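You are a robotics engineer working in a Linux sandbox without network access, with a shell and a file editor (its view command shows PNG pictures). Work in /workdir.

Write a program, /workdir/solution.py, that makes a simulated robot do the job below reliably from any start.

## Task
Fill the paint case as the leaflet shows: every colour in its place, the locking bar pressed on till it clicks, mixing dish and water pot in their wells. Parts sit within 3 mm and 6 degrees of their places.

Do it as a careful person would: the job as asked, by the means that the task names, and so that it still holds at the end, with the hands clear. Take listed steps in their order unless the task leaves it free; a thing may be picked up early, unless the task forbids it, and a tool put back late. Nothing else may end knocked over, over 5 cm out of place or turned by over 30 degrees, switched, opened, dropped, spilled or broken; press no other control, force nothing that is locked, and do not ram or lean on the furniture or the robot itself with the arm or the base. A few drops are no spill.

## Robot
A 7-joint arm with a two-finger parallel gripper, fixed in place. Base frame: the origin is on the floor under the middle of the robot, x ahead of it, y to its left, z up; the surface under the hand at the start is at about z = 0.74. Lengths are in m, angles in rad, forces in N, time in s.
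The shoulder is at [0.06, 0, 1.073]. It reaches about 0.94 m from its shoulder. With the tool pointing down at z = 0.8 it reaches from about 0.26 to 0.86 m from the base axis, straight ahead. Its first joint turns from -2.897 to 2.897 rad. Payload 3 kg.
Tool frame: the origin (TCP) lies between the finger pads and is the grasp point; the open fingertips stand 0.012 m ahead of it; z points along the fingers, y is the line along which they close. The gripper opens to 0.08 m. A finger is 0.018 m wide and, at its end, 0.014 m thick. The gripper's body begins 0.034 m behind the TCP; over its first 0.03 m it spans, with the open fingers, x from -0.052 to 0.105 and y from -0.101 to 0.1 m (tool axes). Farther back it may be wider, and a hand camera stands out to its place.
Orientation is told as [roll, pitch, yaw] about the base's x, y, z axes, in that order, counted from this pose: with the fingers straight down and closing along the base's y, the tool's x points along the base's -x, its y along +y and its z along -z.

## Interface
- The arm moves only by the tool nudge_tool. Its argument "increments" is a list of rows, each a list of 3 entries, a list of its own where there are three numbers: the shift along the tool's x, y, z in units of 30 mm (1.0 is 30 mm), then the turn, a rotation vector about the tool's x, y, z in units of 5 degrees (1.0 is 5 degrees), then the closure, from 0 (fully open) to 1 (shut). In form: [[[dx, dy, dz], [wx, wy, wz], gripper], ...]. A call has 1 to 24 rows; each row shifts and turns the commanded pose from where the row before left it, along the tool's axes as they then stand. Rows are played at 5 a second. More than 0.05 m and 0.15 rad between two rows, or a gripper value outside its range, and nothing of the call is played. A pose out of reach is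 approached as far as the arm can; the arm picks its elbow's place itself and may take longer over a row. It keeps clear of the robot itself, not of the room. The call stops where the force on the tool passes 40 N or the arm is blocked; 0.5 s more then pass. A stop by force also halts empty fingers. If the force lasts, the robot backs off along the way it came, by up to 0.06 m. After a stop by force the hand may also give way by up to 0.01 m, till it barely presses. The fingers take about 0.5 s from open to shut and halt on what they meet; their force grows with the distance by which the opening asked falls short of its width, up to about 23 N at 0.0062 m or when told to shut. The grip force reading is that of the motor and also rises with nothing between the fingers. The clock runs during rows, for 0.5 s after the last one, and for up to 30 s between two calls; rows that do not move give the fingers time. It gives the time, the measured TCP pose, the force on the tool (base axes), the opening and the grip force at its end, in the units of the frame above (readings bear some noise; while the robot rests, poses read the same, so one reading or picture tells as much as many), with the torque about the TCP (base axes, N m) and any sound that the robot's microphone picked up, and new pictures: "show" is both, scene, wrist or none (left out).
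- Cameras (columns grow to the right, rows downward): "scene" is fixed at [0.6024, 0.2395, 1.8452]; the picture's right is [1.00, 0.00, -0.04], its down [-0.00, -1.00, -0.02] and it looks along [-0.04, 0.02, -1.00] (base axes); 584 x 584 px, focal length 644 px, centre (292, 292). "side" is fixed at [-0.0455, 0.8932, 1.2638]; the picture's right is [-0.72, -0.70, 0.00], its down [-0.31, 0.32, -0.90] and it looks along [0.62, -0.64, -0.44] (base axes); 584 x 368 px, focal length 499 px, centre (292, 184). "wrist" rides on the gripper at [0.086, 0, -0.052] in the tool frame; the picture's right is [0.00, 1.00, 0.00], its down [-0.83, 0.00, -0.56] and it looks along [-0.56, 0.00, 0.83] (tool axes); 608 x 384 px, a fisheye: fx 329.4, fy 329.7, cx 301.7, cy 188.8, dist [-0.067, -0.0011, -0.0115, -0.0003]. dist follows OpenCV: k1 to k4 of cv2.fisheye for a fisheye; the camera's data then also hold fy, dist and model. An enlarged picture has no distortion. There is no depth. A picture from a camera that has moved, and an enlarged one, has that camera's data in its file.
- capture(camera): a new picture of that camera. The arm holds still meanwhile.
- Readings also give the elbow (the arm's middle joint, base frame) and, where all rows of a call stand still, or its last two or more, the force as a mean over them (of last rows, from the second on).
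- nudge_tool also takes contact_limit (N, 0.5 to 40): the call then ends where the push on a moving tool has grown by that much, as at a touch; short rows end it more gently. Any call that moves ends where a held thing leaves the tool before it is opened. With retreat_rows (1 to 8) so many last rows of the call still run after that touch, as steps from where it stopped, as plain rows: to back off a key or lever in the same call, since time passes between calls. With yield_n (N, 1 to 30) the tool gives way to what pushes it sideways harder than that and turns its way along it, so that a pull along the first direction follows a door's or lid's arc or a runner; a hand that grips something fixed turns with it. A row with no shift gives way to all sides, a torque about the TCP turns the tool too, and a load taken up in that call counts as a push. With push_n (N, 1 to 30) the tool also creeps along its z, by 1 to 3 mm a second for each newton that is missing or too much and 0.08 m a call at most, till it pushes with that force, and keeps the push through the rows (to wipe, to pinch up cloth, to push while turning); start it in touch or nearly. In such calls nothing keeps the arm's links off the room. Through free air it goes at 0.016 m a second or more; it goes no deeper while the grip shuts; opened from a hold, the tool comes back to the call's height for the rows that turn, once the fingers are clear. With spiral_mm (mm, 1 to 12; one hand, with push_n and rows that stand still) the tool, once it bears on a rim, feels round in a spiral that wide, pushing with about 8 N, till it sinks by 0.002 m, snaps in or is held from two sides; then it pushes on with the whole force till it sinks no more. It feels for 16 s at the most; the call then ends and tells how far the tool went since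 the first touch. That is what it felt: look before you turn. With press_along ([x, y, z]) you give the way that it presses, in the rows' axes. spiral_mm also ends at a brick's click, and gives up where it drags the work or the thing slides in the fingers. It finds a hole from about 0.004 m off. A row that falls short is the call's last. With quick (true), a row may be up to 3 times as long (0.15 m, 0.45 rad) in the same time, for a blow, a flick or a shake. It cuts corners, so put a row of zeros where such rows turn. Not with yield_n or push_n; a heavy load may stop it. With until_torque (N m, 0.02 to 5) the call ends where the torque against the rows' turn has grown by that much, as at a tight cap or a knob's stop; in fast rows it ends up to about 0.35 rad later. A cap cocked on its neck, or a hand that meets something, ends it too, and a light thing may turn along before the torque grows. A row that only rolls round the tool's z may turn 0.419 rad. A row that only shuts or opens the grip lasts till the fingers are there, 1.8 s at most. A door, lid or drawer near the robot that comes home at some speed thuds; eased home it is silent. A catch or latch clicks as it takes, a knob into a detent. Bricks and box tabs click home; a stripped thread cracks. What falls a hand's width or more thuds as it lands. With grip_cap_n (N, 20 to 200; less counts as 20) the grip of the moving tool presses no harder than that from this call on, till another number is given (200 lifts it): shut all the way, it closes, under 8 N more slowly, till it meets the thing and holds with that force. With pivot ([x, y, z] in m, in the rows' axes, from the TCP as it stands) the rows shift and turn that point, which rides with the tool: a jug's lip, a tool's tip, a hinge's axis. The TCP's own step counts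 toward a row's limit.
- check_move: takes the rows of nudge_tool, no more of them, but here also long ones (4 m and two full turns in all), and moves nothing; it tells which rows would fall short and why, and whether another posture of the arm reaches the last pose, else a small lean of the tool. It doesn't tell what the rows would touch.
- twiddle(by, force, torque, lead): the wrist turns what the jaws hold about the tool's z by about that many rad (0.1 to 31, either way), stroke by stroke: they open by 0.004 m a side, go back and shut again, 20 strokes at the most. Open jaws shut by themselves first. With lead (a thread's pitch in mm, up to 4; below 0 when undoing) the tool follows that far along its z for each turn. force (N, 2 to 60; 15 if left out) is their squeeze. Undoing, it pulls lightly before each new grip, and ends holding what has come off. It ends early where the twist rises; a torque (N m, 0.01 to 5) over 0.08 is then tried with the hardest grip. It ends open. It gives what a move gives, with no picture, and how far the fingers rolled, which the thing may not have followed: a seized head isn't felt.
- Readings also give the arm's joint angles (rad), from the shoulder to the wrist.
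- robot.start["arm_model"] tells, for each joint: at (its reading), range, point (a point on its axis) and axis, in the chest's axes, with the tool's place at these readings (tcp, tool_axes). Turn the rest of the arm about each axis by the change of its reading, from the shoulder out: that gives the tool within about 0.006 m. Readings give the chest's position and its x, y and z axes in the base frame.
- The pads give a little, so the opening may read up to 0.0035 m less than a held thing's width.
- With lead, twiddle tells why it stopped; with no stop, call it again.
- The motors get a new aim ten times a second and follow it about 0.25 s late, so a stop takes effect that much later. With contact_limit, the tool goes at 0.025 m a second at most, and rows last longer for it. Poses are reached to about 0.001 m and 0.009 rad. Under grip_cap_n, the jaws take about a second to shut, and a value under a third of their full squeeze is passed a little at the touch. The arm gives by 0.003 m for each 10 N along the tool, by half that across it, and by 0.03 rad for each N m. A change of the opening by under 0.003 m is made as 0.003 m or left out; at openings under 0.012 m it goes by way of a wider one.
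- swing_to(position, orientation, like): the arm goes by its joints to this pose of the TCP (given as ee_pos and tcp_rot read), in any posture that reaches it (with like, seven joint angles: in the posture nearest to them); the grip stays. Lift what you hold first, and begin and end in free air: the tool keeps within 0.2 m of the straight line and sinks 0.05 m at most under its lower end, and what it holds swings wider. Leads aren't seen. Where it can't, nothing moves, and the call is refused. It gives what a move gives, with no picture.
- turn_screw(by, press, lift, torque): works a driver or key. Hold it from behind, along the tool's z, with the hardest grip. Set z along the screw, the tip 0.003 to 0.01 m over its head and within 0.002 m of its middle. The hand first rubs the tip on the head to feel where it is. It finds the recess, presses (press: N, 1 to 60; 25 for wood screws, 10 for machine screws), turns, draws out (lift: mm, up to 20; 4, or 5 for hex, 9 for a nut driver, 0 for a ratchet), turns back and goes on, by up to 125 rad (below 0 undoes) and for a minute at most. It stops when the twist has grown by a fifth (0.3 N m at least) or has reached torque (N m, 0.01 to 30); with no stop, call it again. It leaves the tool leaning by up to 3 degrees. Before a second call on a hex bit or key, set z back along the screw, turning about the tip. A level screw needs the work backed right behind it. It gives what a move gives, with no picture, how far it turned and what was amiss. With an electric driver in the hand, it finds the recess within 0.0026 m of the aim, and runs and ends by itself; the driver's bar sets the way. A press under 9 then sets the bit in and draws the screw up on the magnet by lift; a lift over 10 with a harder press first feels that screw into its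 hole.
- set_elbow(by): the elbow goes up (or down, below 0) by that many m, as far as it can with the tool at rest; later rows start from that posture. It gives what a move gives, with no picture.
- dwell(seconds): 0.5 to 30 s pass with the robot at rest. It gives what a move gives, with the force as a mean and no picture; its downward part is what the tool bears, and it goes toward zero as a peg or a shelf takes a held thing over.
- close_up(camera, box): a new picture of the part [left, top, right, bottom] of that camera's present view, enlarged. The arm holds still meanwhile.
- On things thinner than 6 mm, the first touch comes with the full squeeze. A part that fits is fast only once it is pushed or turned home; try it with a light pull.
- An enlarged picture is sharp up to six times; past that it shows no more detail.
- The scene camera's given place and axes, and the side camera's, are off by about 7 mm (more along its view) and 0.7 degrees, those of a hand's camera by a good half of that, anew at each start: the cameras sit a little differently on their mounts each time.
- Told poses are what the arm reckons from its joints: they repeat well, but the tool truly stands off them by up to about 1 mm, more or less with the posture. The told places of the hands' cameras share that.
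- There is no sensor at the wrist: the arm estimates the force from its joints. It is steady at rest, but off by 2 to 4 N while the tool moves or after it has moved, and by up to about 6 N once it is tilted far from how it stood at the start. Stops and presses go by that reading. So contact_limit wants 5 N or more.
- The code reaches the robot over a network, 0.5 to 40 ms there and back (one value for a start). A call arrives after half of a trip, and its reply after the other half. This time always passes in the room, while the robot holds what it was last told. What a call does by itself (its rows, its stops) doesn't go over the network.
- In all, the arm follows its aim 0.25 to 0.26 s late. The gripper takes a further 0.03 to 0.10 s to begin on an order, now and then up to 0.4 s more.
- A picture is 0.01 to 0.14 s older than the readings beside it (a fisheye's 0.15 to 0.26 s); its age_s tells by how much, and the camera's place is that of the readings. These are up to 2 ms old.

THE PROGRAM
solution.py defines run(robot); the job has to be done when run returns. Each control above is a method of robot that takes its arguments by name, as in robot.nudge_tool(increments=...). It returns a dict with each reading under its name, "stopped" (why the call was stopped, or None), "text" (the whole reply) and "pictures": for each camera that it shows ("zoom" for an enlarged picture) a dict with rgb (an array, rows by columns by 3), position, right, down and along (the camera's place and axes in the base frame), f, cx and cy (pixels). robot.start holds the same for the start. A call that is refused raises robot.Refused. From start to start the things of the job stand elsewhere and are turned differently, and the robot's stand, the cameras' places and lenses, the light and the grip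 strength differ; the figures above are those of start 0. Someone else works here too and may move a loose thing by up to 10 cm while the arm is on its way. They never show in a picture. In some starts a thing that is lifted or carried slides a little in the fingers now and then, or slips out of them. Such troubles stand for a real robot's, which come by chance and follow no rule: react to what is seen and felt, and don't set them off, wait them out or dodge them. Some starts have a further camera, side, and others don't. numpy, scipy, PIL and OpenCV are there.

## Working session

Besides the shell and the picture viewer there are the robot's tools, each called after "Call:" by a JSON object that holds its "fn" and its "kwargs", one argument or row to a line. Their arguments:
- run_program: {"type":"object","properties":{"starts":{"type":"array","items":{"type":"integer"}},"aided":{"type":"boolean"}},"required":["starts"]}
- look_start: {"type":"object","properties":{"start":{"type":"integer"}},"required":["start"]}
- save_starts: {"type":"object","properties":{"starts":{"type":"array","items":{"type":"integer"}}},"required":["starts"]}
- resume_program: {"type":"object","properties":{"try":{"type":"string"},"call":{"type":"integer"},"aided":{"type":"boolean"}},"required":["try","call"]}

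Start 0 reads:
clock: 0.0
ee_pos: [0.4707, 0.1186, 0.9801]
tcp_rot: [0.0, -0.002, 0.0]
wrist_force: [0.0, 0.0, 0.0]
moment: [0.0, 0.0, 0.0]
gripper_width: 0.0801
gripper_force: 0.2
joint angles: [0.276, -0.227, 0.005, 2.581, 0.0, 0.787, 0.279]
elbow: [0.0692, 0.003, 1.3988]
chest position: [-0.0001, -0.0, 1.073]
chest axes: [[1.0, 0.0, 0.0], [0.0, 1.0, 0.0], [0.0, 0.0, 1.0]]
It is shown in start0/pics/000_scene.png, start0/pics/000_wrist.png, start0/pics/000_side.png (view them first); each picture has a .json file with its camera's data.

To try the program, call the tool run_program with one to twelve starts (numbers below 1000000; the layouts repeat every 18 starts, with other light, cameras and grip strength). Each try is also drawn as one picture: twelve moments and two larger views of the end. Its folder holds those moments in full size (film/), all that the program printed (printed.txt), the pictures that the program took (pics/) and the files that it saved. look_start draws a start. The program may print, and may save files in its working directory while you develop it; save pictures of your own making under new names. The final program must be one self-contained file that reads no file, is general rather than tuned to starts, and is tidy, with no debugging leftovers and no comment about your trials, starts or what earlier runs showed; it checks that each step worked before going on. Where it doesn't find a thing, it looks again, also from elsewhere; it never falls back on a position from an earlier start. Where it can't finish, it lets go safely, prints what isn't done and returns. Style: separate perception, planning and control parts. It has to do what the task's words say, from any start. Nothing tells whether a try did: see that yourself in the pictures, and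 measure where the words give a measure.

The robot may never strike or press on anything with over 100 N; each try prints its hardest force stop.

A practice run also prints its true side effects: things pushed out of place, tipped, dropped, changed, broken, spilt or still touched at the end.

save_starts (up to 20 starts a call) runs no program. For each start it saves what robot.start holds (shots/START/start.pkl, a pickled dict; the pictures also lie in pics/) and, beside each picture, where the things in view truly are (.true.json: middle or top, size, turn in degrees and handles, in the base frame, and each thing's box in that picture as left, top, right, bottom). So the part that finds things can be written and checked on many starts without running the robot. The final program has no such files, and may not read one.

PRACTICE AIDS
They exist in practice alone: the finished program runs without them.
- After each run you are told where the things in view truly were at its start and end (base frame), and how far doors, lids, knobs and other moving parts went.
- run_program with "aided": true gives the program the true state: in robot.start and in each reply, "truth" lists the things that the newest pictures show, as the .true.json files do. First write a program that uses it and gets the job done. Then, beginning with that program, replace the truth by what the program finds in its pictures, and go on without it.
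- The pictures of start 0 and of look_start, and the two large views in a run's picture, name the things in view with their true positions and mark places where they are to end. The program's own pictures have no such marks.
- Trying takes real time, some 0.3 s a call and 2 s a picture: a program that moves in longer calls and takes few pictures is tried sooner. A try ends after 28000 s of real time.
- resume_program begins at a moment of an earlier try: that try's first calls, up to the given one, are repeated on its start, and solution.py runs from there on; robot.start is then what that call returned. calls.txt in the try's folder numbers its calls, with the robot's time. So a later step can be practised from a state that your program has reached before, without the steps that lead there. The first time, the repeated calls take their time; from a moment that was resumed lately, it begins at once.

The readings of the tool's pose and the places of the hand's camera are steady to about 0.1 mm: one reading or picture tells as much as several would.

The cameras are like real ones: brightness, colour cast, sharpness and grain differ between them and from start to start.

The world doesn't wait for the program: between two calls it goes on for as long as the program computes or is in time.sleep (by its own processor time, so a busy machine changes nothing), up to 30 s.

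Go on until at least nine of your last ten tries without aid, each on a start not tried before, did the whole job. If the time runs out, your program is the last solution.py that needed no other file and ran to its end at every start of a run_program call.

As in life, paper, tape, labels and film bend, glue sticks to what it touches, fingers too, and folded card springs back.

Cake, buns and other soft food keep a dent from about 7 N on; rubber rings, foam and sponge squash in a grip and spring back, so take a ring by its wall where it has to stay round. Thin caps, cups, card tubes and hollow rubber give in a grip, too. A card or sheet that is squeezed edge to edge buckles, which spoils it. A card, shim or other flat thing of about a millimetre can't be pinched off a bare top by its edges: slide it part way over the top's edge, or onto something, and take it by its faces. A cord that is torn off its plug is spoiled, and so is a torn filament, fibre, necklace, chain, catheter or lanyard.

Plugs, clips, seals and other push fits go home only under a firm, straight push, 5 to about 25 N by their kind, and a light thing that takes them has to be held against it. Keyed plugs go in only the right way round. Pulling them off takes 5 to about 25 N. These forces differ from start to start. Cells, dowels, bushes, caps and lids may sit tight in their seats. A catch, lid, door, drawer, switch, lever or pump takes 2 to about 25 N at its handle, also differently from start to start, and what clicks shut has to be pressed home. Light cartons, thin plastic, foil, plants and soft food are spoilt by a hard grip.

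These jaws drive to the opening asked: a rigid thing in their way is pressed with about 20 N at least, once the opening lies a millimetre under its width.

```bash
cd /workdir; ls -laR . | head -50; cat start0/pics/*.json; nproc; free -g; python3 -c "import numpy, scipy, cv2, PIL; print(numpy.__version__, scipy.__version__, cv2.__version__, PIL.__version__)"; python3 --version
```

```text
.:
total 16
drwxr-xr-x  4 agent agent 4096 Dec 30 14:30 .
drwxr-xr-x 22 root  root  4096 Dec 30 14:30 ..
drwxr-xr-x  2 agent agent 4096 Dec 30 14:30 pics
drwxr-xr-x  3 agent agent 4096 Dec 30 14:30 start0

./pics:
total 8
drwxr-xr-x 2 agent agent 4096 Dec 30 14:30 .
drwxr-xr-x 4 agent agent 4096 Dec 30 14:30 ..

./start0:
total 12
drwxr-xr-x 3 agent agent 4096 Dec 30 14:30 .
drwxr-xr-x 4 agent agent 4096 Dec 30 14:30 ..
drwxr-xr-x 2 agent agent 4096 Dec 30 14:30 pics

./start0/pics:
total 1176
drwxr-xr-x 2 agent agent   4096 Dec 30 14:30 .
drwxr-xr-x 3 agent agent   4096 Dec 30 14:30 ..
-rw-r--r-- 1 agent agent    199 Jan  1  1970 000_scene.json
-rw-r--r-- 1 agent agent 518644 Jan  1  1970 000_scene.png
-rw-r--r-- 1 agent agent    200 Jan  1  1970 000_side.json
-rw-r--r-- 1 agent agent 358420 Jan  1  1970 000_side.png
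-rw-r--r-- 1 agent agent    271 Jan  1  1970 000_wrist.json
-rw-r--r-- 1 agent agent 300882 Jan  1  1970 000_wrist.png
{"position": [0.6024, 0.2395, 1.8452], "right": [0.9993, 0.0, -0.0378], "down": [-0.0006, -0.9999, -0.0166], "along": [-0.0378, 0.0166, -0.9991], "f": 643.9, "cx": 292.0, "cy": 292.0, "age_s": 0.076}{"position": [-0.0455, 0.8932, 1.2638], "right": [-0.7182, -0.6959, 0.0], "down": [-0.3084, 0.3182, -0.8965], "along": [0.6238, -0.6438, -0.4431], "f": 499.2, "cx": 292.0, "cy": 184.0, "age_s": 0.081}{"position": [0.3839, 0.1187, 1.0324], "right": [-0.0011, 1.0, 0.0004], "down": [0.8261, 0.0007, 0.5637], "along": [0.5637, 0.001, -0.8261], "f": 329.4, "cx": 301.7, "cy": 188.8, "fy": 329.7, "dist": [-0.067, -0.0011, -0.0115, -0.0003], "model": "fisheye", "age_s": 0.23}2
               total        used        free      shared  buff/cache   available
Mem:               3           0           3           0           0           3
Swap:              0           0           0
2.3.5 1.16.1 4.12.0 12.3.0
Python 3.13.15
```

View /workdir/start0/pics/000_scene.png

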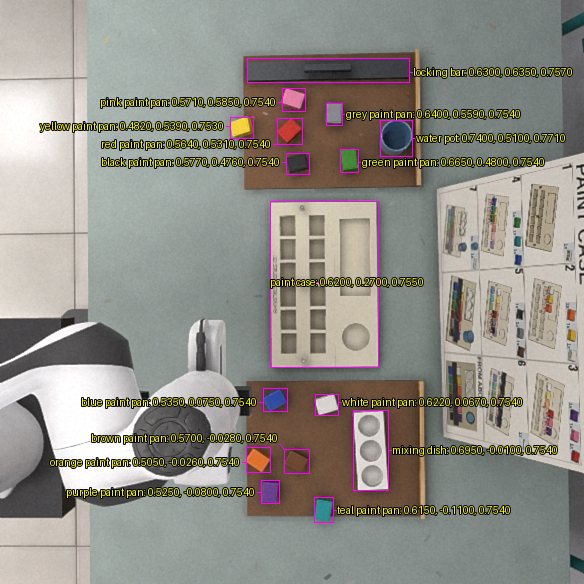

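View /workdir/start0/pics/000_wrist.png

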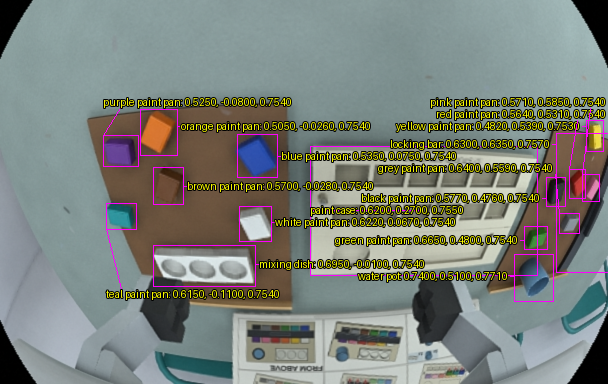

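View /workdir/start0/pics/000_side.png

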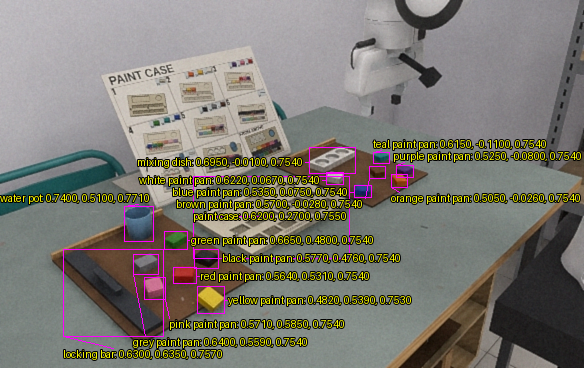

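Call:
{"fn": "save_starts", "kwargs": {
  "starts": [0,1,2,3,4,5,6,7,8,9,10,11,12,13,14,15,16,17]
}}

```text
shots/0: start.pkl, pics/000_scene.true.json, pics/000_wrist.true.json, pics/000_side.true.json
shots/1: start.pkl, pics/000_scene.true.json, pics/000_wrist.true.json, pics/000_side.true.json
shots/2: start.pkl, pics/000_scene.true.json, pics/000_wrist.true.json, pics/000_side.true.json
shots/3: start.pkl, pics/000_scene.true.json, pics/000_wrist.true.json, pics/000_side.true.json
shots/4: start.pkl, pics/000_scene.true.json, pics/000_wrist.true.json, pics/000_side.true.json
shots/5: start.pkl, pics/000_scene.true.json, pics/000_wrist.true.json, pics/000_side.true.json
shots/6: start.pkl, pics/000_scene.true.json, pics/000_wrist.true.json, pics/000_side.true.json
shots/7: start.pkl, pics/000_scene.true.json, pics/000_wrist.true.json, pics/000_side.true.json
shots/8: start.pkl, pics/000_scene.true.json, pics/000_wrist.true.json, pics/000_side.true.json
shots/9: start.pkl, pics/000_scene.true.json, pics/000_wrist.true.json, pics/000_side.true.json
shots/10: start.pkl, pics/000_scene.true.json, pics/000_wrist.true.json, pics/000_side.true.json
shots/11: start.pkl, pics/000_scene.true.json, pics/000_wrist.true.json, pics/000_side.true.json
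shots/12: start.pkl, pics/000_scene.true.json, pics/000_wrist.true.json, pics/000_side.true.json
shots/13: start.pkl, pics/000_scene.true.json, pics/000_wrist.true.json, pics/000_side.true.json
shots/14: start.pkl, pics/000_scene.true.json, pics/000_wrist.true.json, pics/000_side.true.json
shots/15: start.pkl, pics/000_scene.true.json, pics/000_wrist.true.json, pics/000_side.true.json
shots/16: start.pkl, pics/000_scene.true.json, pics/000_wrist.true.json, pics/000_side.true.json
shots/17: start.pkl, pics/000_scene.true.json, pics/000_wrist.true.json, pics/000_side.true.json
```

```bash
cd /workdir; ls -R shots/0 shots/1; cat shots/0/pics/000_scene.true.json; echo; python3 -c "
import pickle
for s in range(18):
    d=pickle.load(open(f'shots/{s}/start.pkl','rb'))
    if s==0:
        for k,v in d.items():
            if k!='pictures': print(k,':',v)
    print(s,d['ee_pos'],d['tcp_rot'],{k:(v['rgb'].shape,[round(float(x),3) for x in v['position']],v['f']) for k,v in d['pictures'].items()})
"
```

```text
shots/0:
pics
start.pkl

shots/0/pics:
000_scene.json
000_scene.png
000_scene.true.json
000_side.json
000_side.png
000_side.true.json
000_wrist.json
000_wrist.png
000_wrist.true.json

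shots/1:
pics
start.pkl

shots/1/pics:
000_scene.json
000_scene.png
000_scene.true.json
000_side.json
000_side.png
000_side.true.json
000_wrist.json
000_wrist.png
000_wrist.true.json
{"time_s": 0.0, "things": [{"name": "paint case", "centre": [0.62, 0.27, 0.755], "size": [0.28, 0.18, 0.029], "yaw": -90.0, "tilt": 0, "foot_top_z": [0.74, 0.769], "box": [270, 201, 378, 367]}, {"name": "white paint pan", "centre": [0.622, 0.067, 0.754], "size": [0.034, 0.026, 0.016], "yaw": -164.0, "tilt": 0, "foot_top_z": [0.746, 0.762], "box": [315, 394, 338, 415]}, {"name": "yellow paint pan", "centre": [0.482, 0.539, 0.753], "size": [0.034, 0.026, 0.016], "yaw": 12.0, "tilt": 20, "foot_top_z": [0.739, 0.768], "box": [230, 117, 253, 138]}, {"name": "orange paint pan", "centre": [0.505, -0.026, 0.754], "size": [0.034, 0.026, 0.016], "yaw": 146.0, "tilt": 0, "foot_top_z": [0.746, 0.762], "box": [246, 447, 270, 472]}, {"name": "red paint pan", "centre": [0.564, 0.531, 0.754], "size": [0.034, 0.026, 0.016], "yaw": -137.0, "tilt": 0, "foot_top_z": [0.746, 0.762], "box": [277, 118, 302, 144]}, {"name": "pink paint pan", "centre": [0.571, 0.585, 0.754], "size": [0.034, 0.026, 0.016], "yaw": 161.0, "tilt": 0, "foot_top_z": [0.746, 0.762], "box": [282, 88, 305, 111]}, {"name": "purple paint pan", "centre": [0.525, -0.08, 0.754], "size": [0.034, 0.026, 0.016], "yaw": -96.0, "tilt": 0, "foot_top_z": [0.746, 0.762], "box": [261, 480, 279, 503]}, {"name": "blue paint pan", "centre": [0.535, 0.075, 0.754], "size": [0.034, 0.026, 0.016], "yaw": 27.0, "tilt": 0, "foot_top_z": [0.746, 0.762], "box": [263, 388, 287, 411]}, {"name": "teal paint pan", "centre": [0.615, -0.11, 0.754], "size": [0.034, 0.026, 0.016], "yaw": -100.0, "tilt": 0, "foot_top_z": [0.746, 0.762], "box": [314, 497, 333, 522]}, {"name":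 "green paint pan", "centre": [0.665, 0.48, 0.754], "size": [0.034, 0.026, 0.016], "yaw": -82.0, "tilt": 0, "foot_top_z": [0.746, 0.762], "box": [340, 149, 358, 172]}, {"name": "brown paint pan", "centre": [0.57, -0.028, 0.754], "size": [0.034, 0.026, 0.016], "yaw": 152.0, "tilt": 0, "foot_top_z": [0.746, 0.762], "box": [284, 449, 309, 473]}, {"name": "grey paint pan", "centre": [0.64, 0.559, 0.754], "size": [0.034, 0.026, 0.016], "yaw": -93.0, "tilt": 0, "foot_top_z": [0.746, 0.762], "box": [326, 103, 342, 125]}, {"name": "black paint pan", "centre": [0.577, 0.476, 0.754], "size": [0.034, 0.026, 0.016], "yaw": 13.0, "tilt": 0, "foot_top_z": [0.746, 0.762], "box": [286, 153, 309, 174]}, {"name": "mixing dish", "centre": [0.695, -0.01, 0.754], "size": [0.13, 0.05, 0.017], "yaw": -87.0, "tilt": 0, "foot_top_z": [0.746, 0.763], "box": [353, 410, 388, 490]}, {"name": "water pot", "centre": [0.74, 0.51, 0.771], "size": [0.05, 0.05, 0.05], "yaw": -90.0, "tilt": 0, "foot_top_z": [0.746, 0.796], "box": [380, 120, 412, 156]}, {"name": "locking bar", "centre": [0.63, 0.635, 0.757], "size": [0.274, 0.032, 0.022], "yaw": 0.0, "tilt": 0, "foot_top_z": [0.746, 0.768], "box": [247, 58, 409, 82]}]}
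stopped : None
text : clock: 0.0
ee_pos: [0.4707, 0.1186, 0.9801]
tcp_rot: [0.0, -0.002, 0.0]
wrist_force: [0.0, 0.0, 0.0]
moment: [0.0, 0.0, 0.0]
gripper_width: 0.0801
gripper_force: 0.2
joint angles: [0.276, -0.227, 0.005, 2.581, 0.0, 0.787, 0.279]
elbow: [0.0692, 0.003, 1.3988]
chest position: [-0.0001, -0.0, 1.073]
chest axes: [[1.0, 0.0, 0.0], [0.0, 1.0, 0.0], [0.0, 0.0, 1.0]]
clock : 0.0
ee_pos : [0.4707, 0.1186, 0.9801]
tcp_rot : [0.0, -0.002, 0.0]
wrist_force : [0.0, 0.0, 0.0]
moment : [0.0, 0.0, 0.0]
gripper_width : 0.0801
gripper_force : 0.2
joint angles : [0.276, -0.227, 0.005, 2.581, 0.0, 0.787, 0.279]
elbow : [0.0692, 0.003, 1.3988]
chest position : [-0.0001, -0.0, 1.073]
chest axes : [[1.0, 0.0, 0.0], [0.0, 1.0, 0.0], [0.0, 0.0, 1.0]]
arm_model : {'at': [0.27629, -0.22777, 0.00471, 2.58152, 0.0, 0.78679, 0.27995], 'range': [[-2.86234, 2.86234], [-1.72788, 1.72788], [-2.86234, 2.86234], [0.10472, 3.03687], [-2.86234, 2.86234], [-0.57596, 3.12414], [-3.64774, 2.07694]], 'point': [[0.06, 0.0, 0.0], [0.06, 0.0, 0.0], [-0.0086, -0.0195, 0.3078], [0.0686, 0.0028, 0.3265], [0.3861, 0.0942, 0.1141], [0.3861, 0.0942, 0.1141], [0.4708, 0.1185, 0.0072]], 'axis': [[0.0, 0.0, 1.0], [-0.2727, 0.9621, 0.0], [-0.2172, -0.0616, 0.9742], [-0.2772, 0.9608, -0.0011], [0.6813, 0.1958, -0.7054], [-0.2772, 0.9608, -0.001], [0.0014, -0.0007, -1.0]], 'slides': [False, False, False, False, False, False, False], 'tcp': [0.4709, 0.1185, -0.0928], 'tool_axes': [[-1.0, -0.0008, -0.0014], [-0.0008, 1.0, -0.0007], [0.0014, -0.0007, -1.0]]}
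0 [0.4707, 0.1186, 0.9801] [0.0, -0.002, 0.0] {'scene': ((584, 584, 3), [0.602, 0.239, 1.845], 643.9), 'wrist': ((384, 608, 3), [0.384, 0.119, 1.032], 329.4), 'side': ((368, 584, 3), [-0.045, 0.893, 1.264], 499.2)}
1 [0.4271, 0.3359, 1.062] [0.0, -0.002, 0.002] {'scene': ((584, 584, 3), [0.449, -0.184, 1.796], 672.0), 'wrist': ((384, 608, 3), [0.34, 0.336, 1.114], 329.4), 'side': ((368, 584, 3), [0.189, 1.299, 1.145], 505.5)}
2 [0.3621, -0.1898, 1.0744] [0.002, 0.0, -0.004] {'scene': ((584, 584, 3), [0.396, 0.415, 1.79], 556.6), 'wrist': ((384, 608, 3), [0.276, -0.191, 1.127], 329.4), 'side': ((368, 584, 3), [0.342, 1.038, 1.059], 505.5)}
3 [0.3907, -0.0485, 1.0334] [0.0, 0.0, 0.0] {'scene': ((584, 584, 3), [0.386, -0.115, 1.748], 579.2), 'wrist': ((384, 608, 3), [0.304, -0.048, 1.086], 329.4), 'side': ((368, 584, 3), [0.197, -0.621, 1.11], 505.5)}
4 [0.445, 0.2368, 1.0286] [0.0, 0.0, 0.0] {'scene': ((584, 584, 3), [0.381, 0.407, 1.795], 563.2), 'wrist': ((384, 608, 3), [0.358, 0.236, 1.081], 329.4), 'side': ((368, 584, 3), [0.21, 0.983, 1.103], 505.5)}
5 [0.3271, 0.4543, 1.0557] [0.0, 0.0, 0.0] {'scene': ((584, 584, 3), [0.246, 0.357, 1.829], 547.0), 'wrist': ((384, 608, 3), [0.24, 0.454, 1.108], 329.4), 'side': ((368, 584, 3), [-0.392, 0.489, 1.279], 505.5)}
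6 [0.3426, 0.4416, 0.9868] [-0.001, 0.0, 0.0] {'scene': ((584, 584, 3), [0.467, 0.196, 1.824], 659.4), 'wrist': ((384, 608, 3), [0.257, 0.441, 1.039], 329.4), 'side': ((368, 584, 3), [0.821, -0.86, 1.143], 505.5)}
7 [0.3897, 0.2935, 0.989] [0.0, 0.0, 0.002] {'scene': ((584, 584, 3), [0.273, 0.441, 1.775], 513.5), 'wrist': ((384, 608, 3), [0.304, 0.294, 1.042], 329.4), 'side': ((368, 584, 3), [0.396, 1.095, 1.139], 490.3)}
8 [0.3354, 0.448, 1.0698] [0.0, 0.0, 0.0] {'scene': ((584, 584, 3), [0.078, 0.369, 2.12], 802.3), 'wrist': ((384, 608, 3), [0.248, 0.448, 1.122], 329.4), 'side': ((368, 584, 3), [-0.727, 0.738, 1.356], 505.5)}
9 [0.3977, 0.1029, 1.0692] [0.003, -0.003, -0.003] {'scene': ((584, 584, 3), [0.342, 0.087, 1.801], 653.4), 'wrist': ((384, 608, 3), [0.311, 0.102, 1.121], 329.4), 'side': ((368, 584, 3), [0.735, -0.546, 1.153], 505.5)}
10 [0.3968, 0.1048, 1.0852] [0.0, -0.002, 0.0] {'scene': ((584, 584, 3), [0.398, 0.254, 1.841], 609.8), 'wrist': ((384, 608, 3), [0.31, 0.104, 1.138], 329.4), 'side': ((368, 584, 3), [-0.324, 0.372, 1.287], 505.5)}
11 [0.4733, -0.1026, 1.0672] [0.0, -0.002, 0.0] {'scene': ((584, 584, 3), [0.207, 0.5, 2.139], 741.7), 'wrist': ((384, 608, 3), [0.386, -0.102, 1.119], 329.4), 'side': ((368, 584, 3), [0.196, 1.048, 1.183], 505.5)}
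12 [0.3748, 0.3083, 1.0385] [0.0, 0.0, 0.0] {'scene': ((584, 584, 3), [0.359, 0.184, 1.756], 674.9), 'wrist': ((384, 608, 3), [0.288, 0.308, 1.091], 329.4), 'side': ((368, 584, 3), [-0.242, 0.876, 1.222], 456.3)}
13 [0.3058, 0.3888, 0.9968] [0.0, 0.0, 0.0] {'scene': ((584, 584, 3), [0.375, 0.265, 1.832], 556.8), 'wrist': ((384, 608, 3), [0.219, 0.39, 1.049], 329.4), 'side': ((368, 584, 3), [0.331, 1.084, 1.178], 493.4)}
14 [0.4103, -0.0872, 1.04] [0.0, 0.0, 0.0] {'scene': ((584, 584, 3), [0.323, 0.381, 1.772], 644.6), 'wrist': ((384, 608, 3), [0.323, -0.087, 1.092], 329.4), 'side': ((368, 584, 3), [0.096, -0.641, 1.091], 505.5)}
15 [0.5382, 0.0555, 1.039] [0.0, 0.0, 0.0] {'scene': ((584, 584, 3), [0.381, 0.104, 1.841], 595.2), 'wrist': ((384, 608, 3), [0.452, 0.056, 1.091], 329.4), 'side': ((368, 584, 3), [-0.082, 0.696, 1.244], 505.5)}
16 [0.4575, -0.0891, 1.015] [0.0, 0.0, 0.0] {'scene': ((584, 584, 3), [0.613, 0.228, 1.844], 593.0), 'wrist': ((384, 608, 3), [0.37, -0.089, 1.068], 329.4), 'side': ((368, 584, 3), [0.149, -0.668, 1.066], 505.5)}
17 [0.33, 0.4442, 1.0734] [0.0, -0.002, 0.002] {'scene': ((584, 584, 3), [0.558, 0.237, 1.83], 594.4), 'wrist': ((384, 608, 3), [0.243, 0.445, 1.125], 329.4), 'side': ((368, 584, 3), [0.145, -0.625, 1.192], 505.5)}
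```

```bash
cd /workdir; mkdir -p v; cat > mont.py <<'E'
import pickle,numpy as np,cv2,sys
def load(s): return pickle.load(open(f'shots/{s}/start.pkl','rb'))
for cam in ['scene','wrist','side']:
    for g in range(3):
        ims=[]
        for s in range(g*6,g*6+6):
            im=load(s)['pictures'][cam]['rgb'][:,:,::-1].copy()
            cv2.putText(im,str(s),(5,25),0,0.8,(0,0,255),2)
            ims.append(im)
        cv2.imwrite(f'v/m_{cam}_{g}.png',np.vstack([np.hstack(ims[:3]),np.hstack(ims[3:])]))
E
python3 mont.py
python3 -c "
import json
for s in range(18):
    t=json.load(open(f'shots/{s}/pics/000_scene.true.json'))['things']
    print(s,len(t))
    for x in t:
        if 'pan' not in x['name'] or x['tilt']!=0 or x['size']!=[0.034,0.026,0.016]: print('   ',x['name'],x['centre'],x['size'],x['yaw'],x['tilt'],x['foot_top_z'])
"
```

```text
0 16
    paint case [0.62, 0.27, 0.755] [0.28, 0.18, 0.029] -90.0 0 [0.74, 0.769]
    yellow paint pan [0.482, 0.539, 0.753] [0.034, 0.026, 0.016] 12.0 20 [0.739, 0.768]
    mixing dish [0.695, -0.01, 0.754] [0.13, 0.05, 0.017] -87.0 0 [0.746, 0.763]
    water pot [0.74, 0.51, 0.771] [0.05, 0.05, 0.05] -90.0 0 [0.746, 0.796]
    locking bar [0.63, 0.635, 0.757] [0.274, 0.032, 0.022] 0.0 0 [0.746, 0.768]
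1 16
    paint case [0.72, 0.12, 0.755] [0.28, 0.18, 0.029] -90.0 0 [0.74, 0.769]
    orange paint pan [0.581, -0.072, 0.753] [0.034, 0.026, 0.016] 99.0 25 [0.739, 0.767]
    mixing dish [0.795, -0.16, 0.754] [0.13, 0.05, 0.017] -87.0 0 [0.746, 0.763]
    water pot [0.836, 0.368, 0.771] [0.05, 0.05, 0.05] -89.0 0 [0.746, 0.796]
    locking bar [0.724, 0.492, 0.757] [0.274, 0.032, 0.022] 1.0 0 [0.746, 0.768]
2 16
    paint case [0.663, 0.163, 0.755] [0.28, 0.18, 0.029] -92.0 0 [0.74, 0.769]
    purple paint pan [0.527, -0.084, 0.752] [0.034, 0.026, 0.016] -43.0 14 [0.739, 0.765]
    mixing dish [0.745, -0.11, 0.754] [0.13, 0.05, 0.017] -87.0 0 [0.746, 0.763]
    water pot [0.79, 0.41, 0.771] [0.05, 0.05, 0.05] -90.0 0 [0.746, 0.796]
    locking bar [0.68, 0.535, 0.757] [0.274, 0.032, 0.022] 0.0 0 [0.746, 0.768]
3 16
    paint case [0.703, 0.119, 0.755] [0.28, 0.18, 0.029] -90.0 0 [0.74, 0.769]
    red paint pan [0.58, 0.397, 0.753] [0.034, 0.026, 0.016] 154.0 16 [0.739, 0.766]
    blue paint pan [0.578, -0.097, 0.752] [0.034, 0.026, 0.016] -24.0 14 [0.74, 0.765]
    mixing dish [0.795, -0.16, 0.754] [0.13, 0.05, 0.017] -87.0 0 [0.746, 0.763]
    water pot [0.84, 0.36, 0.771] [0.05, 0.05, 0.05] -90.0 0 [0.746, 0.796]
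    locking bar [0.73, 0.485, 0.757] [0.274, 0.032, 0.022] 0.0 0 [0.746, 0.768]
4 16
    paint case [0.67, 0.17, 0.755] [0.28, 0.18, 0.029] -90.0 0 [0.74, 0.769]
    teal paint pan [0.671, -0.229, 0.753] [0.034, 0.026, 0.016] 10.0 24 [0.739, 0.767]
    mixing dish [0.745, -0.11, 0.754] [0.13, 0.05, 0.017] -87.0 0 [0.746, 0.763]
    water pot [0.79, 0.41, 0.771] [0.05, 0.05, 0.05] -90.0 0 [0.746, 0.796]
    locking bar [0.68, 0.535, 0.757] [0.274, 0.032, 0.022] 0.0 0 [0.746, 0.768]
5 16
    paint case [0.522, 0.478, 0.755] [0.28, 0.18, 0.029] -48.0 0 [0.74, 0.769]
    orange paint pan [0.615, 0.207, 0.753] [0.034, 0.026, 0.016] 33.0 19 [0.739, 0.767]
    mixing dish [0.781, 0.343, 0.754] [0.13, 0.05, 0.017] -42.0 0 [0.746, 0.763]
    water pot [0.445, 0.742, 0.771] [0.05, 0.05, 0.05] -45.0 0 [0.746, 0.796]
    locking bar [0.279, 0.753, 0.757] [0.274, 0.032, 0.022] 45.0 0 [0.746, 0.768]
6 16
    paint case [0.601, 0.417, 0.755] [0.28, 0.18, 0.029] -45.0 0 [0.74, 0.769]
    yellow paint pan [0.36, 0.456, 0.752] [0.034, 0.026, 0.016] 136.0 21 [0.739, 0.764]
    mixing dish [0.856, 0.266, 0.754] [0.13, 0.05, 0.017] -43.0 0 [0.746, 0.763]
    water pot [0.516, 0.672, 0.771] [0.05, 0.05, 0.05] -45.0 0 [0.746, 0.796]
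    locking bar [0.35, 0.682, 0.757] [0.274, 0.032, 0.022] 45.0 0 [0.746, 0.768]
7 16
    paint case [0.611, 0.213, 0.755] [0.28, 0.18, 0.029] -90.0 0 [0.74, 0.769]
    blue paint pan [0.48, 0.0, 0.753] [0.034, 0.026, 0.016] 12.0 18 [0.739, 0.766]
    mixing dish [0.695, -0.06, 0.754] [0.13, 0.05, 0.017] -87.0 0 [0.746, 0.763]
    water pot [0.74, 0.46, 0.771] [0.05, 0.05, 0.05] -90.0 0 [0.746, 0.796]
    locking bar [0.63, 0.585, 0.757] [0.274, 0.032, 0.022] 0.0 0 [0.746, 0.768]
8 16
    paint case [0.46, 0.559, 0.755] [0.28, 0.18, 0.029] -45.0 0 [0.74, 0.769]
    blue paint pan [0.52, 0.301, 0.753] [0.034, 0.026, 0.016] 93.0 16 [0.739, 0.766]
    mixing dish [0.711, 0.414, 0.754] [0.13, 0.05, 0.017] -42.0 0 [0.746, 0.763]
    water pot [0.375, 0.813, 0.771] [0.05, 0.05, 0.05] -45.0 0 [0.746, 0.796]
    locking bar [0.209, 0.824, 0.757] [0.274, 0.032, 0.022] 45.0 0 [0.746, 0.768]
9 16
    paint case [0.599, 0.406, 0.755] [0.28, 0.18, 0.029] -46.0 0 [0.74, 0.769]
    mixing dish [0.852, 0.272, 0.754] [0.13, 0.05, 0.017] -42.0 0 [0.746, 0.763]
    water pot [0.516, 0.672, 0.771] [0.05, 0.05, 0.05] -45.0 0 [0.746, 0.796]
    locking bar [0.35, 0.682, 0.757] [0.274, 0.032, 0.022] 45.0 0 [0.746, 0.768]
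10 16
    paint case [0.594, 0.405, 0.755] [0.28, 0.18, 0.029] -41.0 0 [0.74, 0.769]
    black paint pan [0.296, 0.522, 0.752] [0.034, 0.026, 0.016] 154.0 17 [0.739, 0.765]
    mixing dish [0.852, 0.272, 0.754] [0.13, 0.05, 0.017] -42.0 0 [0.746, 0.763]
    water pot [0.516, 0.672, 0.771] [0.05, 0.05, 0.05] -45.0 0 [0.746, 0.796]
    locking bar [0.35, 0.682, 0.757] [0.274, 0.032, 0.022] 45.0 0 [0.746, 0.768]
11 16
    paint case [0.62, 0.22, 0.755] [0.28, 0.18, 0.029] -90.0 0 [0.74, 0.769]
    black paint pan [0.479, 0.398, 0.752] [0.034, 0.026, 0.016] -179.0 18 [0.74, 0.765]
    mixing dish [0.695, -0.06, 0.754] [0.13, 0.05, 0.017] -87.0 0 [0.746, 0.763]
    water pot [0.593, 0.417, 0.771] [0.05, 0.05, 0.05] 139.0 0 [0.746, 0.796]
    locking bar [0.63, 0.585, 0.757] [0.274, 0.032, 0.022] 0.0 0 [0.746, 0.768]
12 16
    paint case [0.53, 0.488, 0.755] [0.28, 0.18, 0.029] -45.0 0 [0.74, 0.769]
    purple paint pan [0.645, 0.175, 0.752] [0.034, 0.026, 0.016] -44.0 26 [0.739, 0.765]
    mixing dish [0.781, 0.343, 0.754] [0.13, 0.05, 0.017] -42.0 0 [0.746, 0.763]
    water pot [0.445, 0.742, 0.771] [0.05, 0.05, 0.05] -45.0 0 [0.746, 0.796]
    locking bar [0.279, 0.753, 0.757] [0.274, 0.032, 0.022] 45.0 0 [0.746, 0.768]
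13 16
    paint case [0.62, 0.22, 0.755] [0.28, 0.18, 0.029] -90.0 0 [0.74, 0.769]
    blue paint pan [0.479, -0.011, 0.752] [0.034, 0.026, 0.016] -82.0 21 [0.739, 0.765]
    mixing dish [0.695, -0.06, 0.754] [0.13, 0.05, 0.017] -87.0 0 [0.746, 0.763]
    water pot [0.74, 0.46, 0.771] [0.05, 0.05, 0.05] -90.0 0 [0.746, 0.796]
    locking bar [0.63, 0.585, 0.757] [0.274, 0.032, 0.022] 0.0 0 [0.746, 0.768]
14 16
    paint case [0.663, 0.124, 0.755] [0.28, 0.18, 0.029] -88.0 0 [0.74, 0.769]
    yellow paint pan [0.529, 0.402, 0.753] [0.034, 0.026, 0.016] -101.0 21 [0.739, 0.766]
    mixing dish [0.741, -0.162, 0.754] [0.13, 0.05, 0.017] -88.0 0 [0.746, 0.763]
    water pot [0.672, 0.393, 0.771] [0.05, 0.05, 0.05] 92.0 0 [0.746, 0.796]
    locking bar [0.679, 0.491, 0.757] [0.274, 0.032, 0.022] 0.0 0 [0.746, 0.768]
15 16
    paint case [0.647, 0.113, 0.755] [0.28, 0.18, 0.029] -90.0 0 [0.74, 0.769]
    brown paint pan [0.601, -0.281, 0.753] [0.034, 0.026, 0.016] -73.0 16 [0.739, 0.766]
    black paint pan [0.529, 0.407, 0.752] [0.034, 0.026, 0.016] 98.0 20 [0.739, 0.765]
    mixing dish [0.745, -0.16, 0.754] [0.13, 0.05, 0.017] -87.0 0 [0.746, 0.763]
    water pot [0.79, 0.36, 0.771] [0.05, 0.05, 0.05] -90.0 0 [0.746, 0.796]
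    locking bar [0.68, 0.485, 0.757] [0.274, 0.032, 0.022] 0.0 0 [0.746, 0.768]
16 16
    paint case [0.62, 0.17, 0.755] [0.28, 0.18, 0.029] -90.0 0 [0.74, 0.769]
    mixing dish [0.688, -0.12, 0.754] [0.13, 0.05, 0.017] -86.0 0 [0.746, 0.763]
    water pot [0.74, 0.41, 0.771] [0.05, 0.05, 0.05] -90.0 0 [0.746, 0.796]
    locking bar [0.63, 0.535, 0.757] [0.274, 0.032, 0.022] 0.0 0 [0.746, 0.768]
17 16
    paint case [0.657, 0.124, 0.755] [0.28, 0.18, 0.029] -93.0 0 [0.74, 0.769]
    mixing dish [0.745, -0.16, 0.754] [0.13, 0.05, 0.017] -87.0 0 [0.746, 0.763]
    water pot [0.787, 0.366, 0.771] [0.05, 0.05, 0.05] -89.0 0 [0.746, 0.796]
    locking bar [0.675, 0.489, 0.757] [0.274, 0.032, 0.022] 1.0 0 [0.746, 0.768]
```

View /workdir/v/m_scene_0.png

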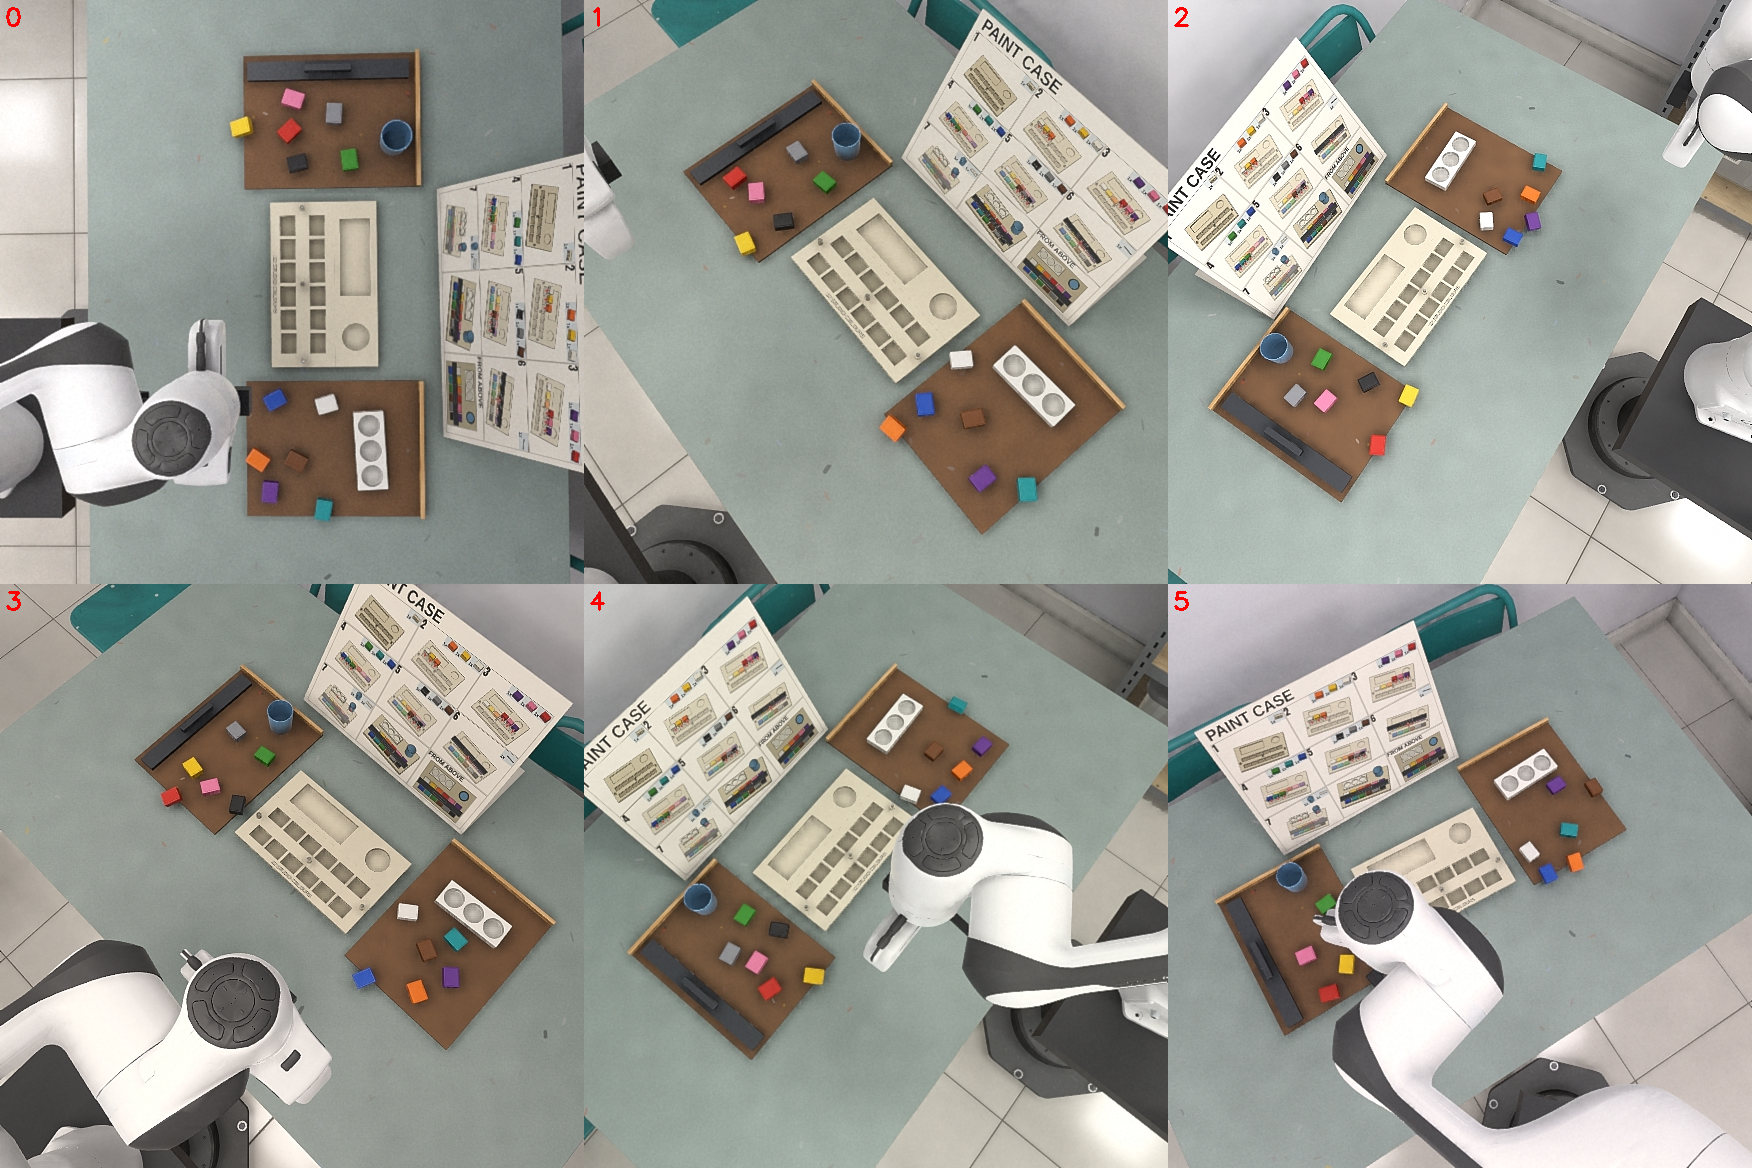

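View /workdir/v/m_scene_1.png

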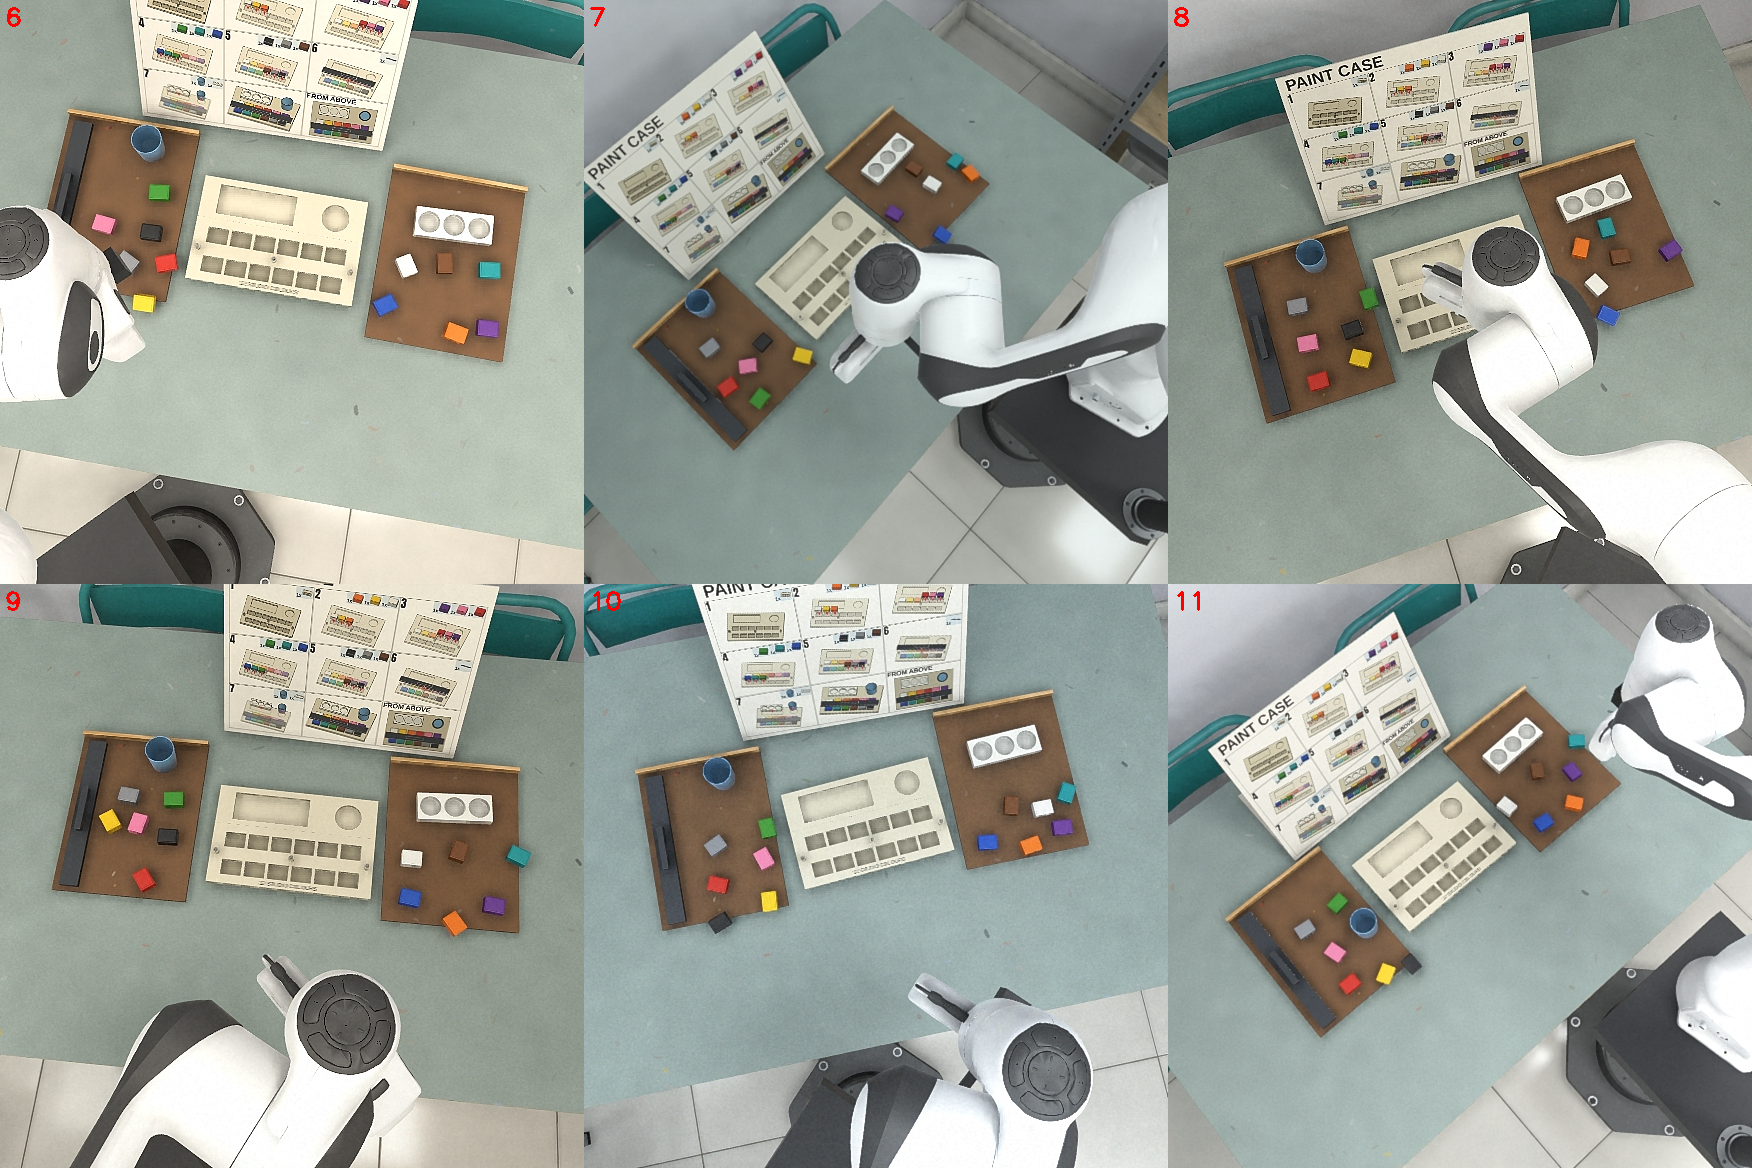

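View /workdir/v/m_scene_2.png

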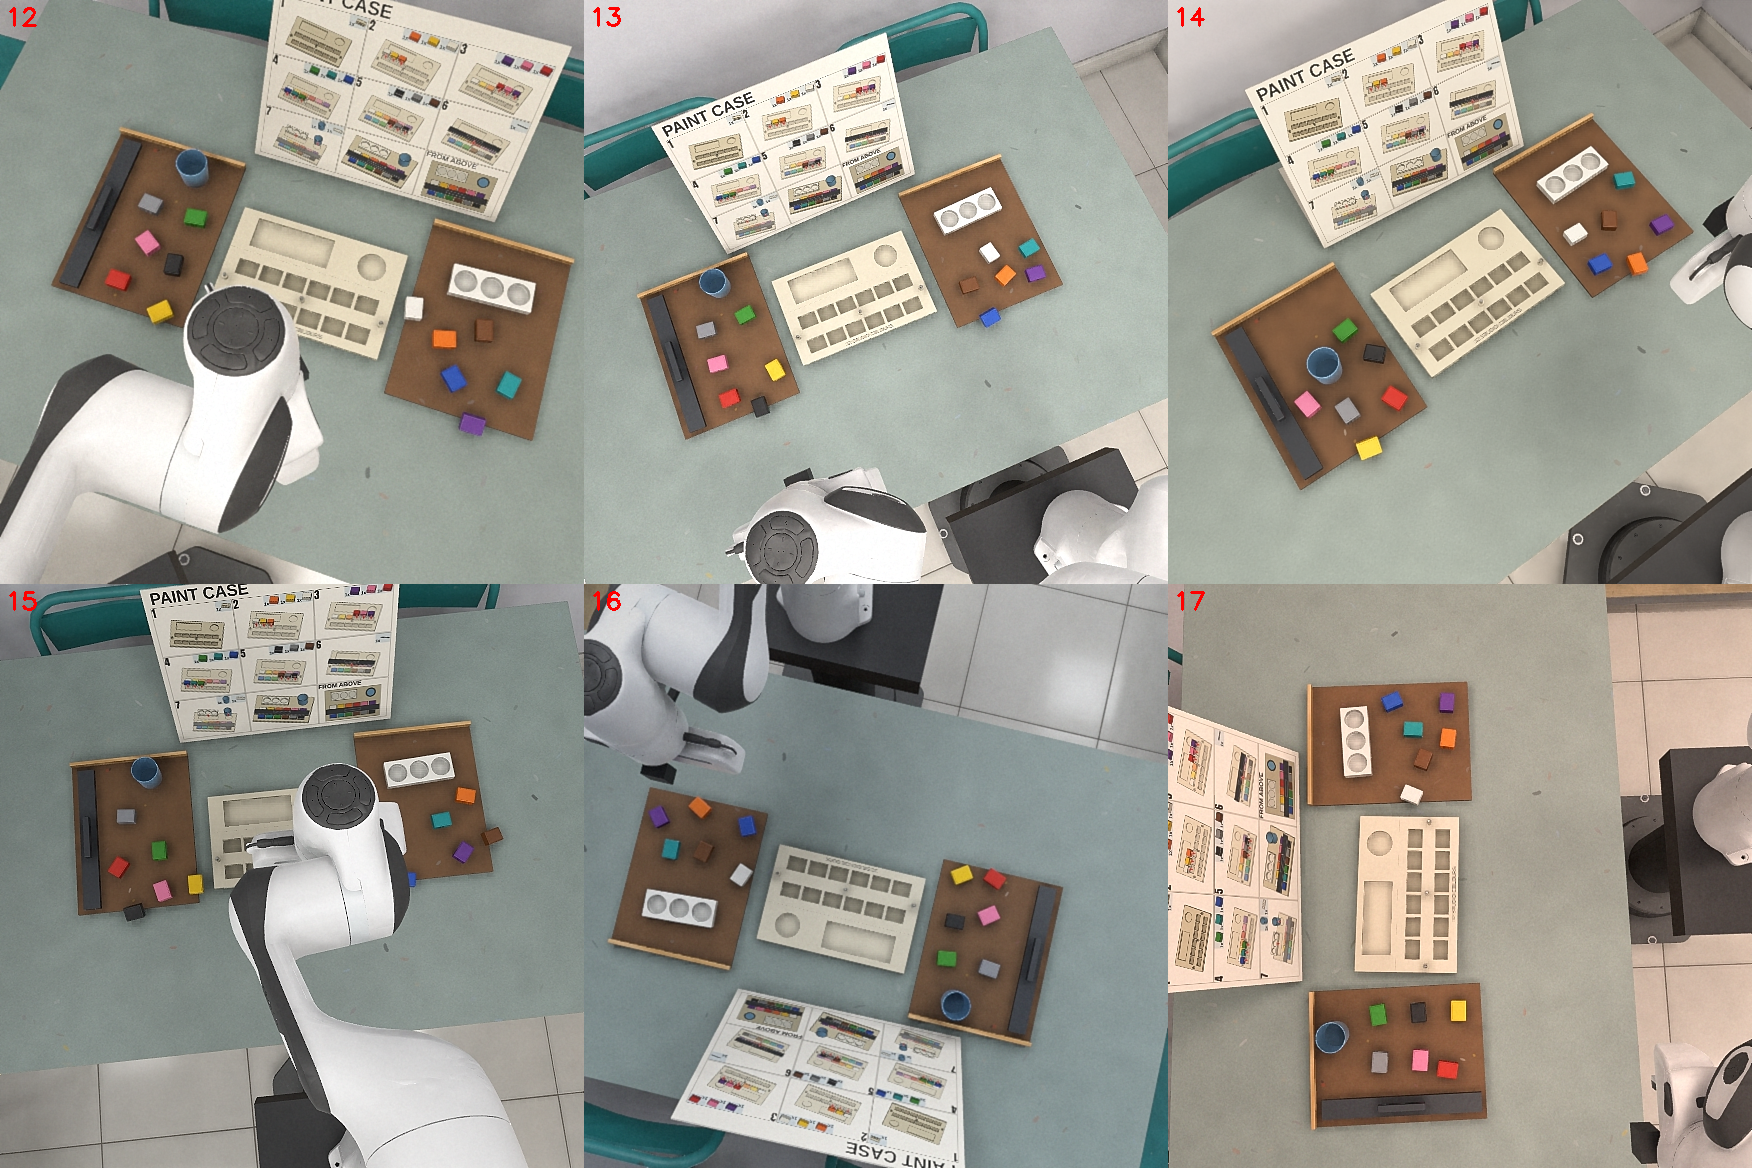

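```bash
cd /workdir; cat > solution.py <<'E'
import numpy as np
def run(robot):
    print([m for m in dir(robot) if not m.startswith('_')])
    for box in ([220,0,500,180],[300,90,400,170],[375,100,475,180],[200,190,390,330],[50,140,220,320],[380,170,540,360]):
        r=robot.close_up(camera='scene',box=box)
        print(r['text'])
        p=r['pictures']['zoom']
        print({k:(v if k!='rgb' else v.shape) for k,v in p.items()})
    r=robot.close_up(camera='wrist',box=[150,50,450,300])
    p=r['pictures']['zoom']
    print({k:(v if k!='rgb' else v.shape) for k,v in p.items()})
    r=robot.close_up(camera='wrist',box=[0,0,608,384])
    p=r['pictures']['zoom']
    print({k:(v if k!='rgb' else v.shape) for k,v in p.items()})
    print(r.keys())
    r=robot.check_move(increments=[[[0,0,1],[0,0,0],0],[[-20,0,1],[0,0,0],0]])
    print(r)
E
```

```text
(no output)
```

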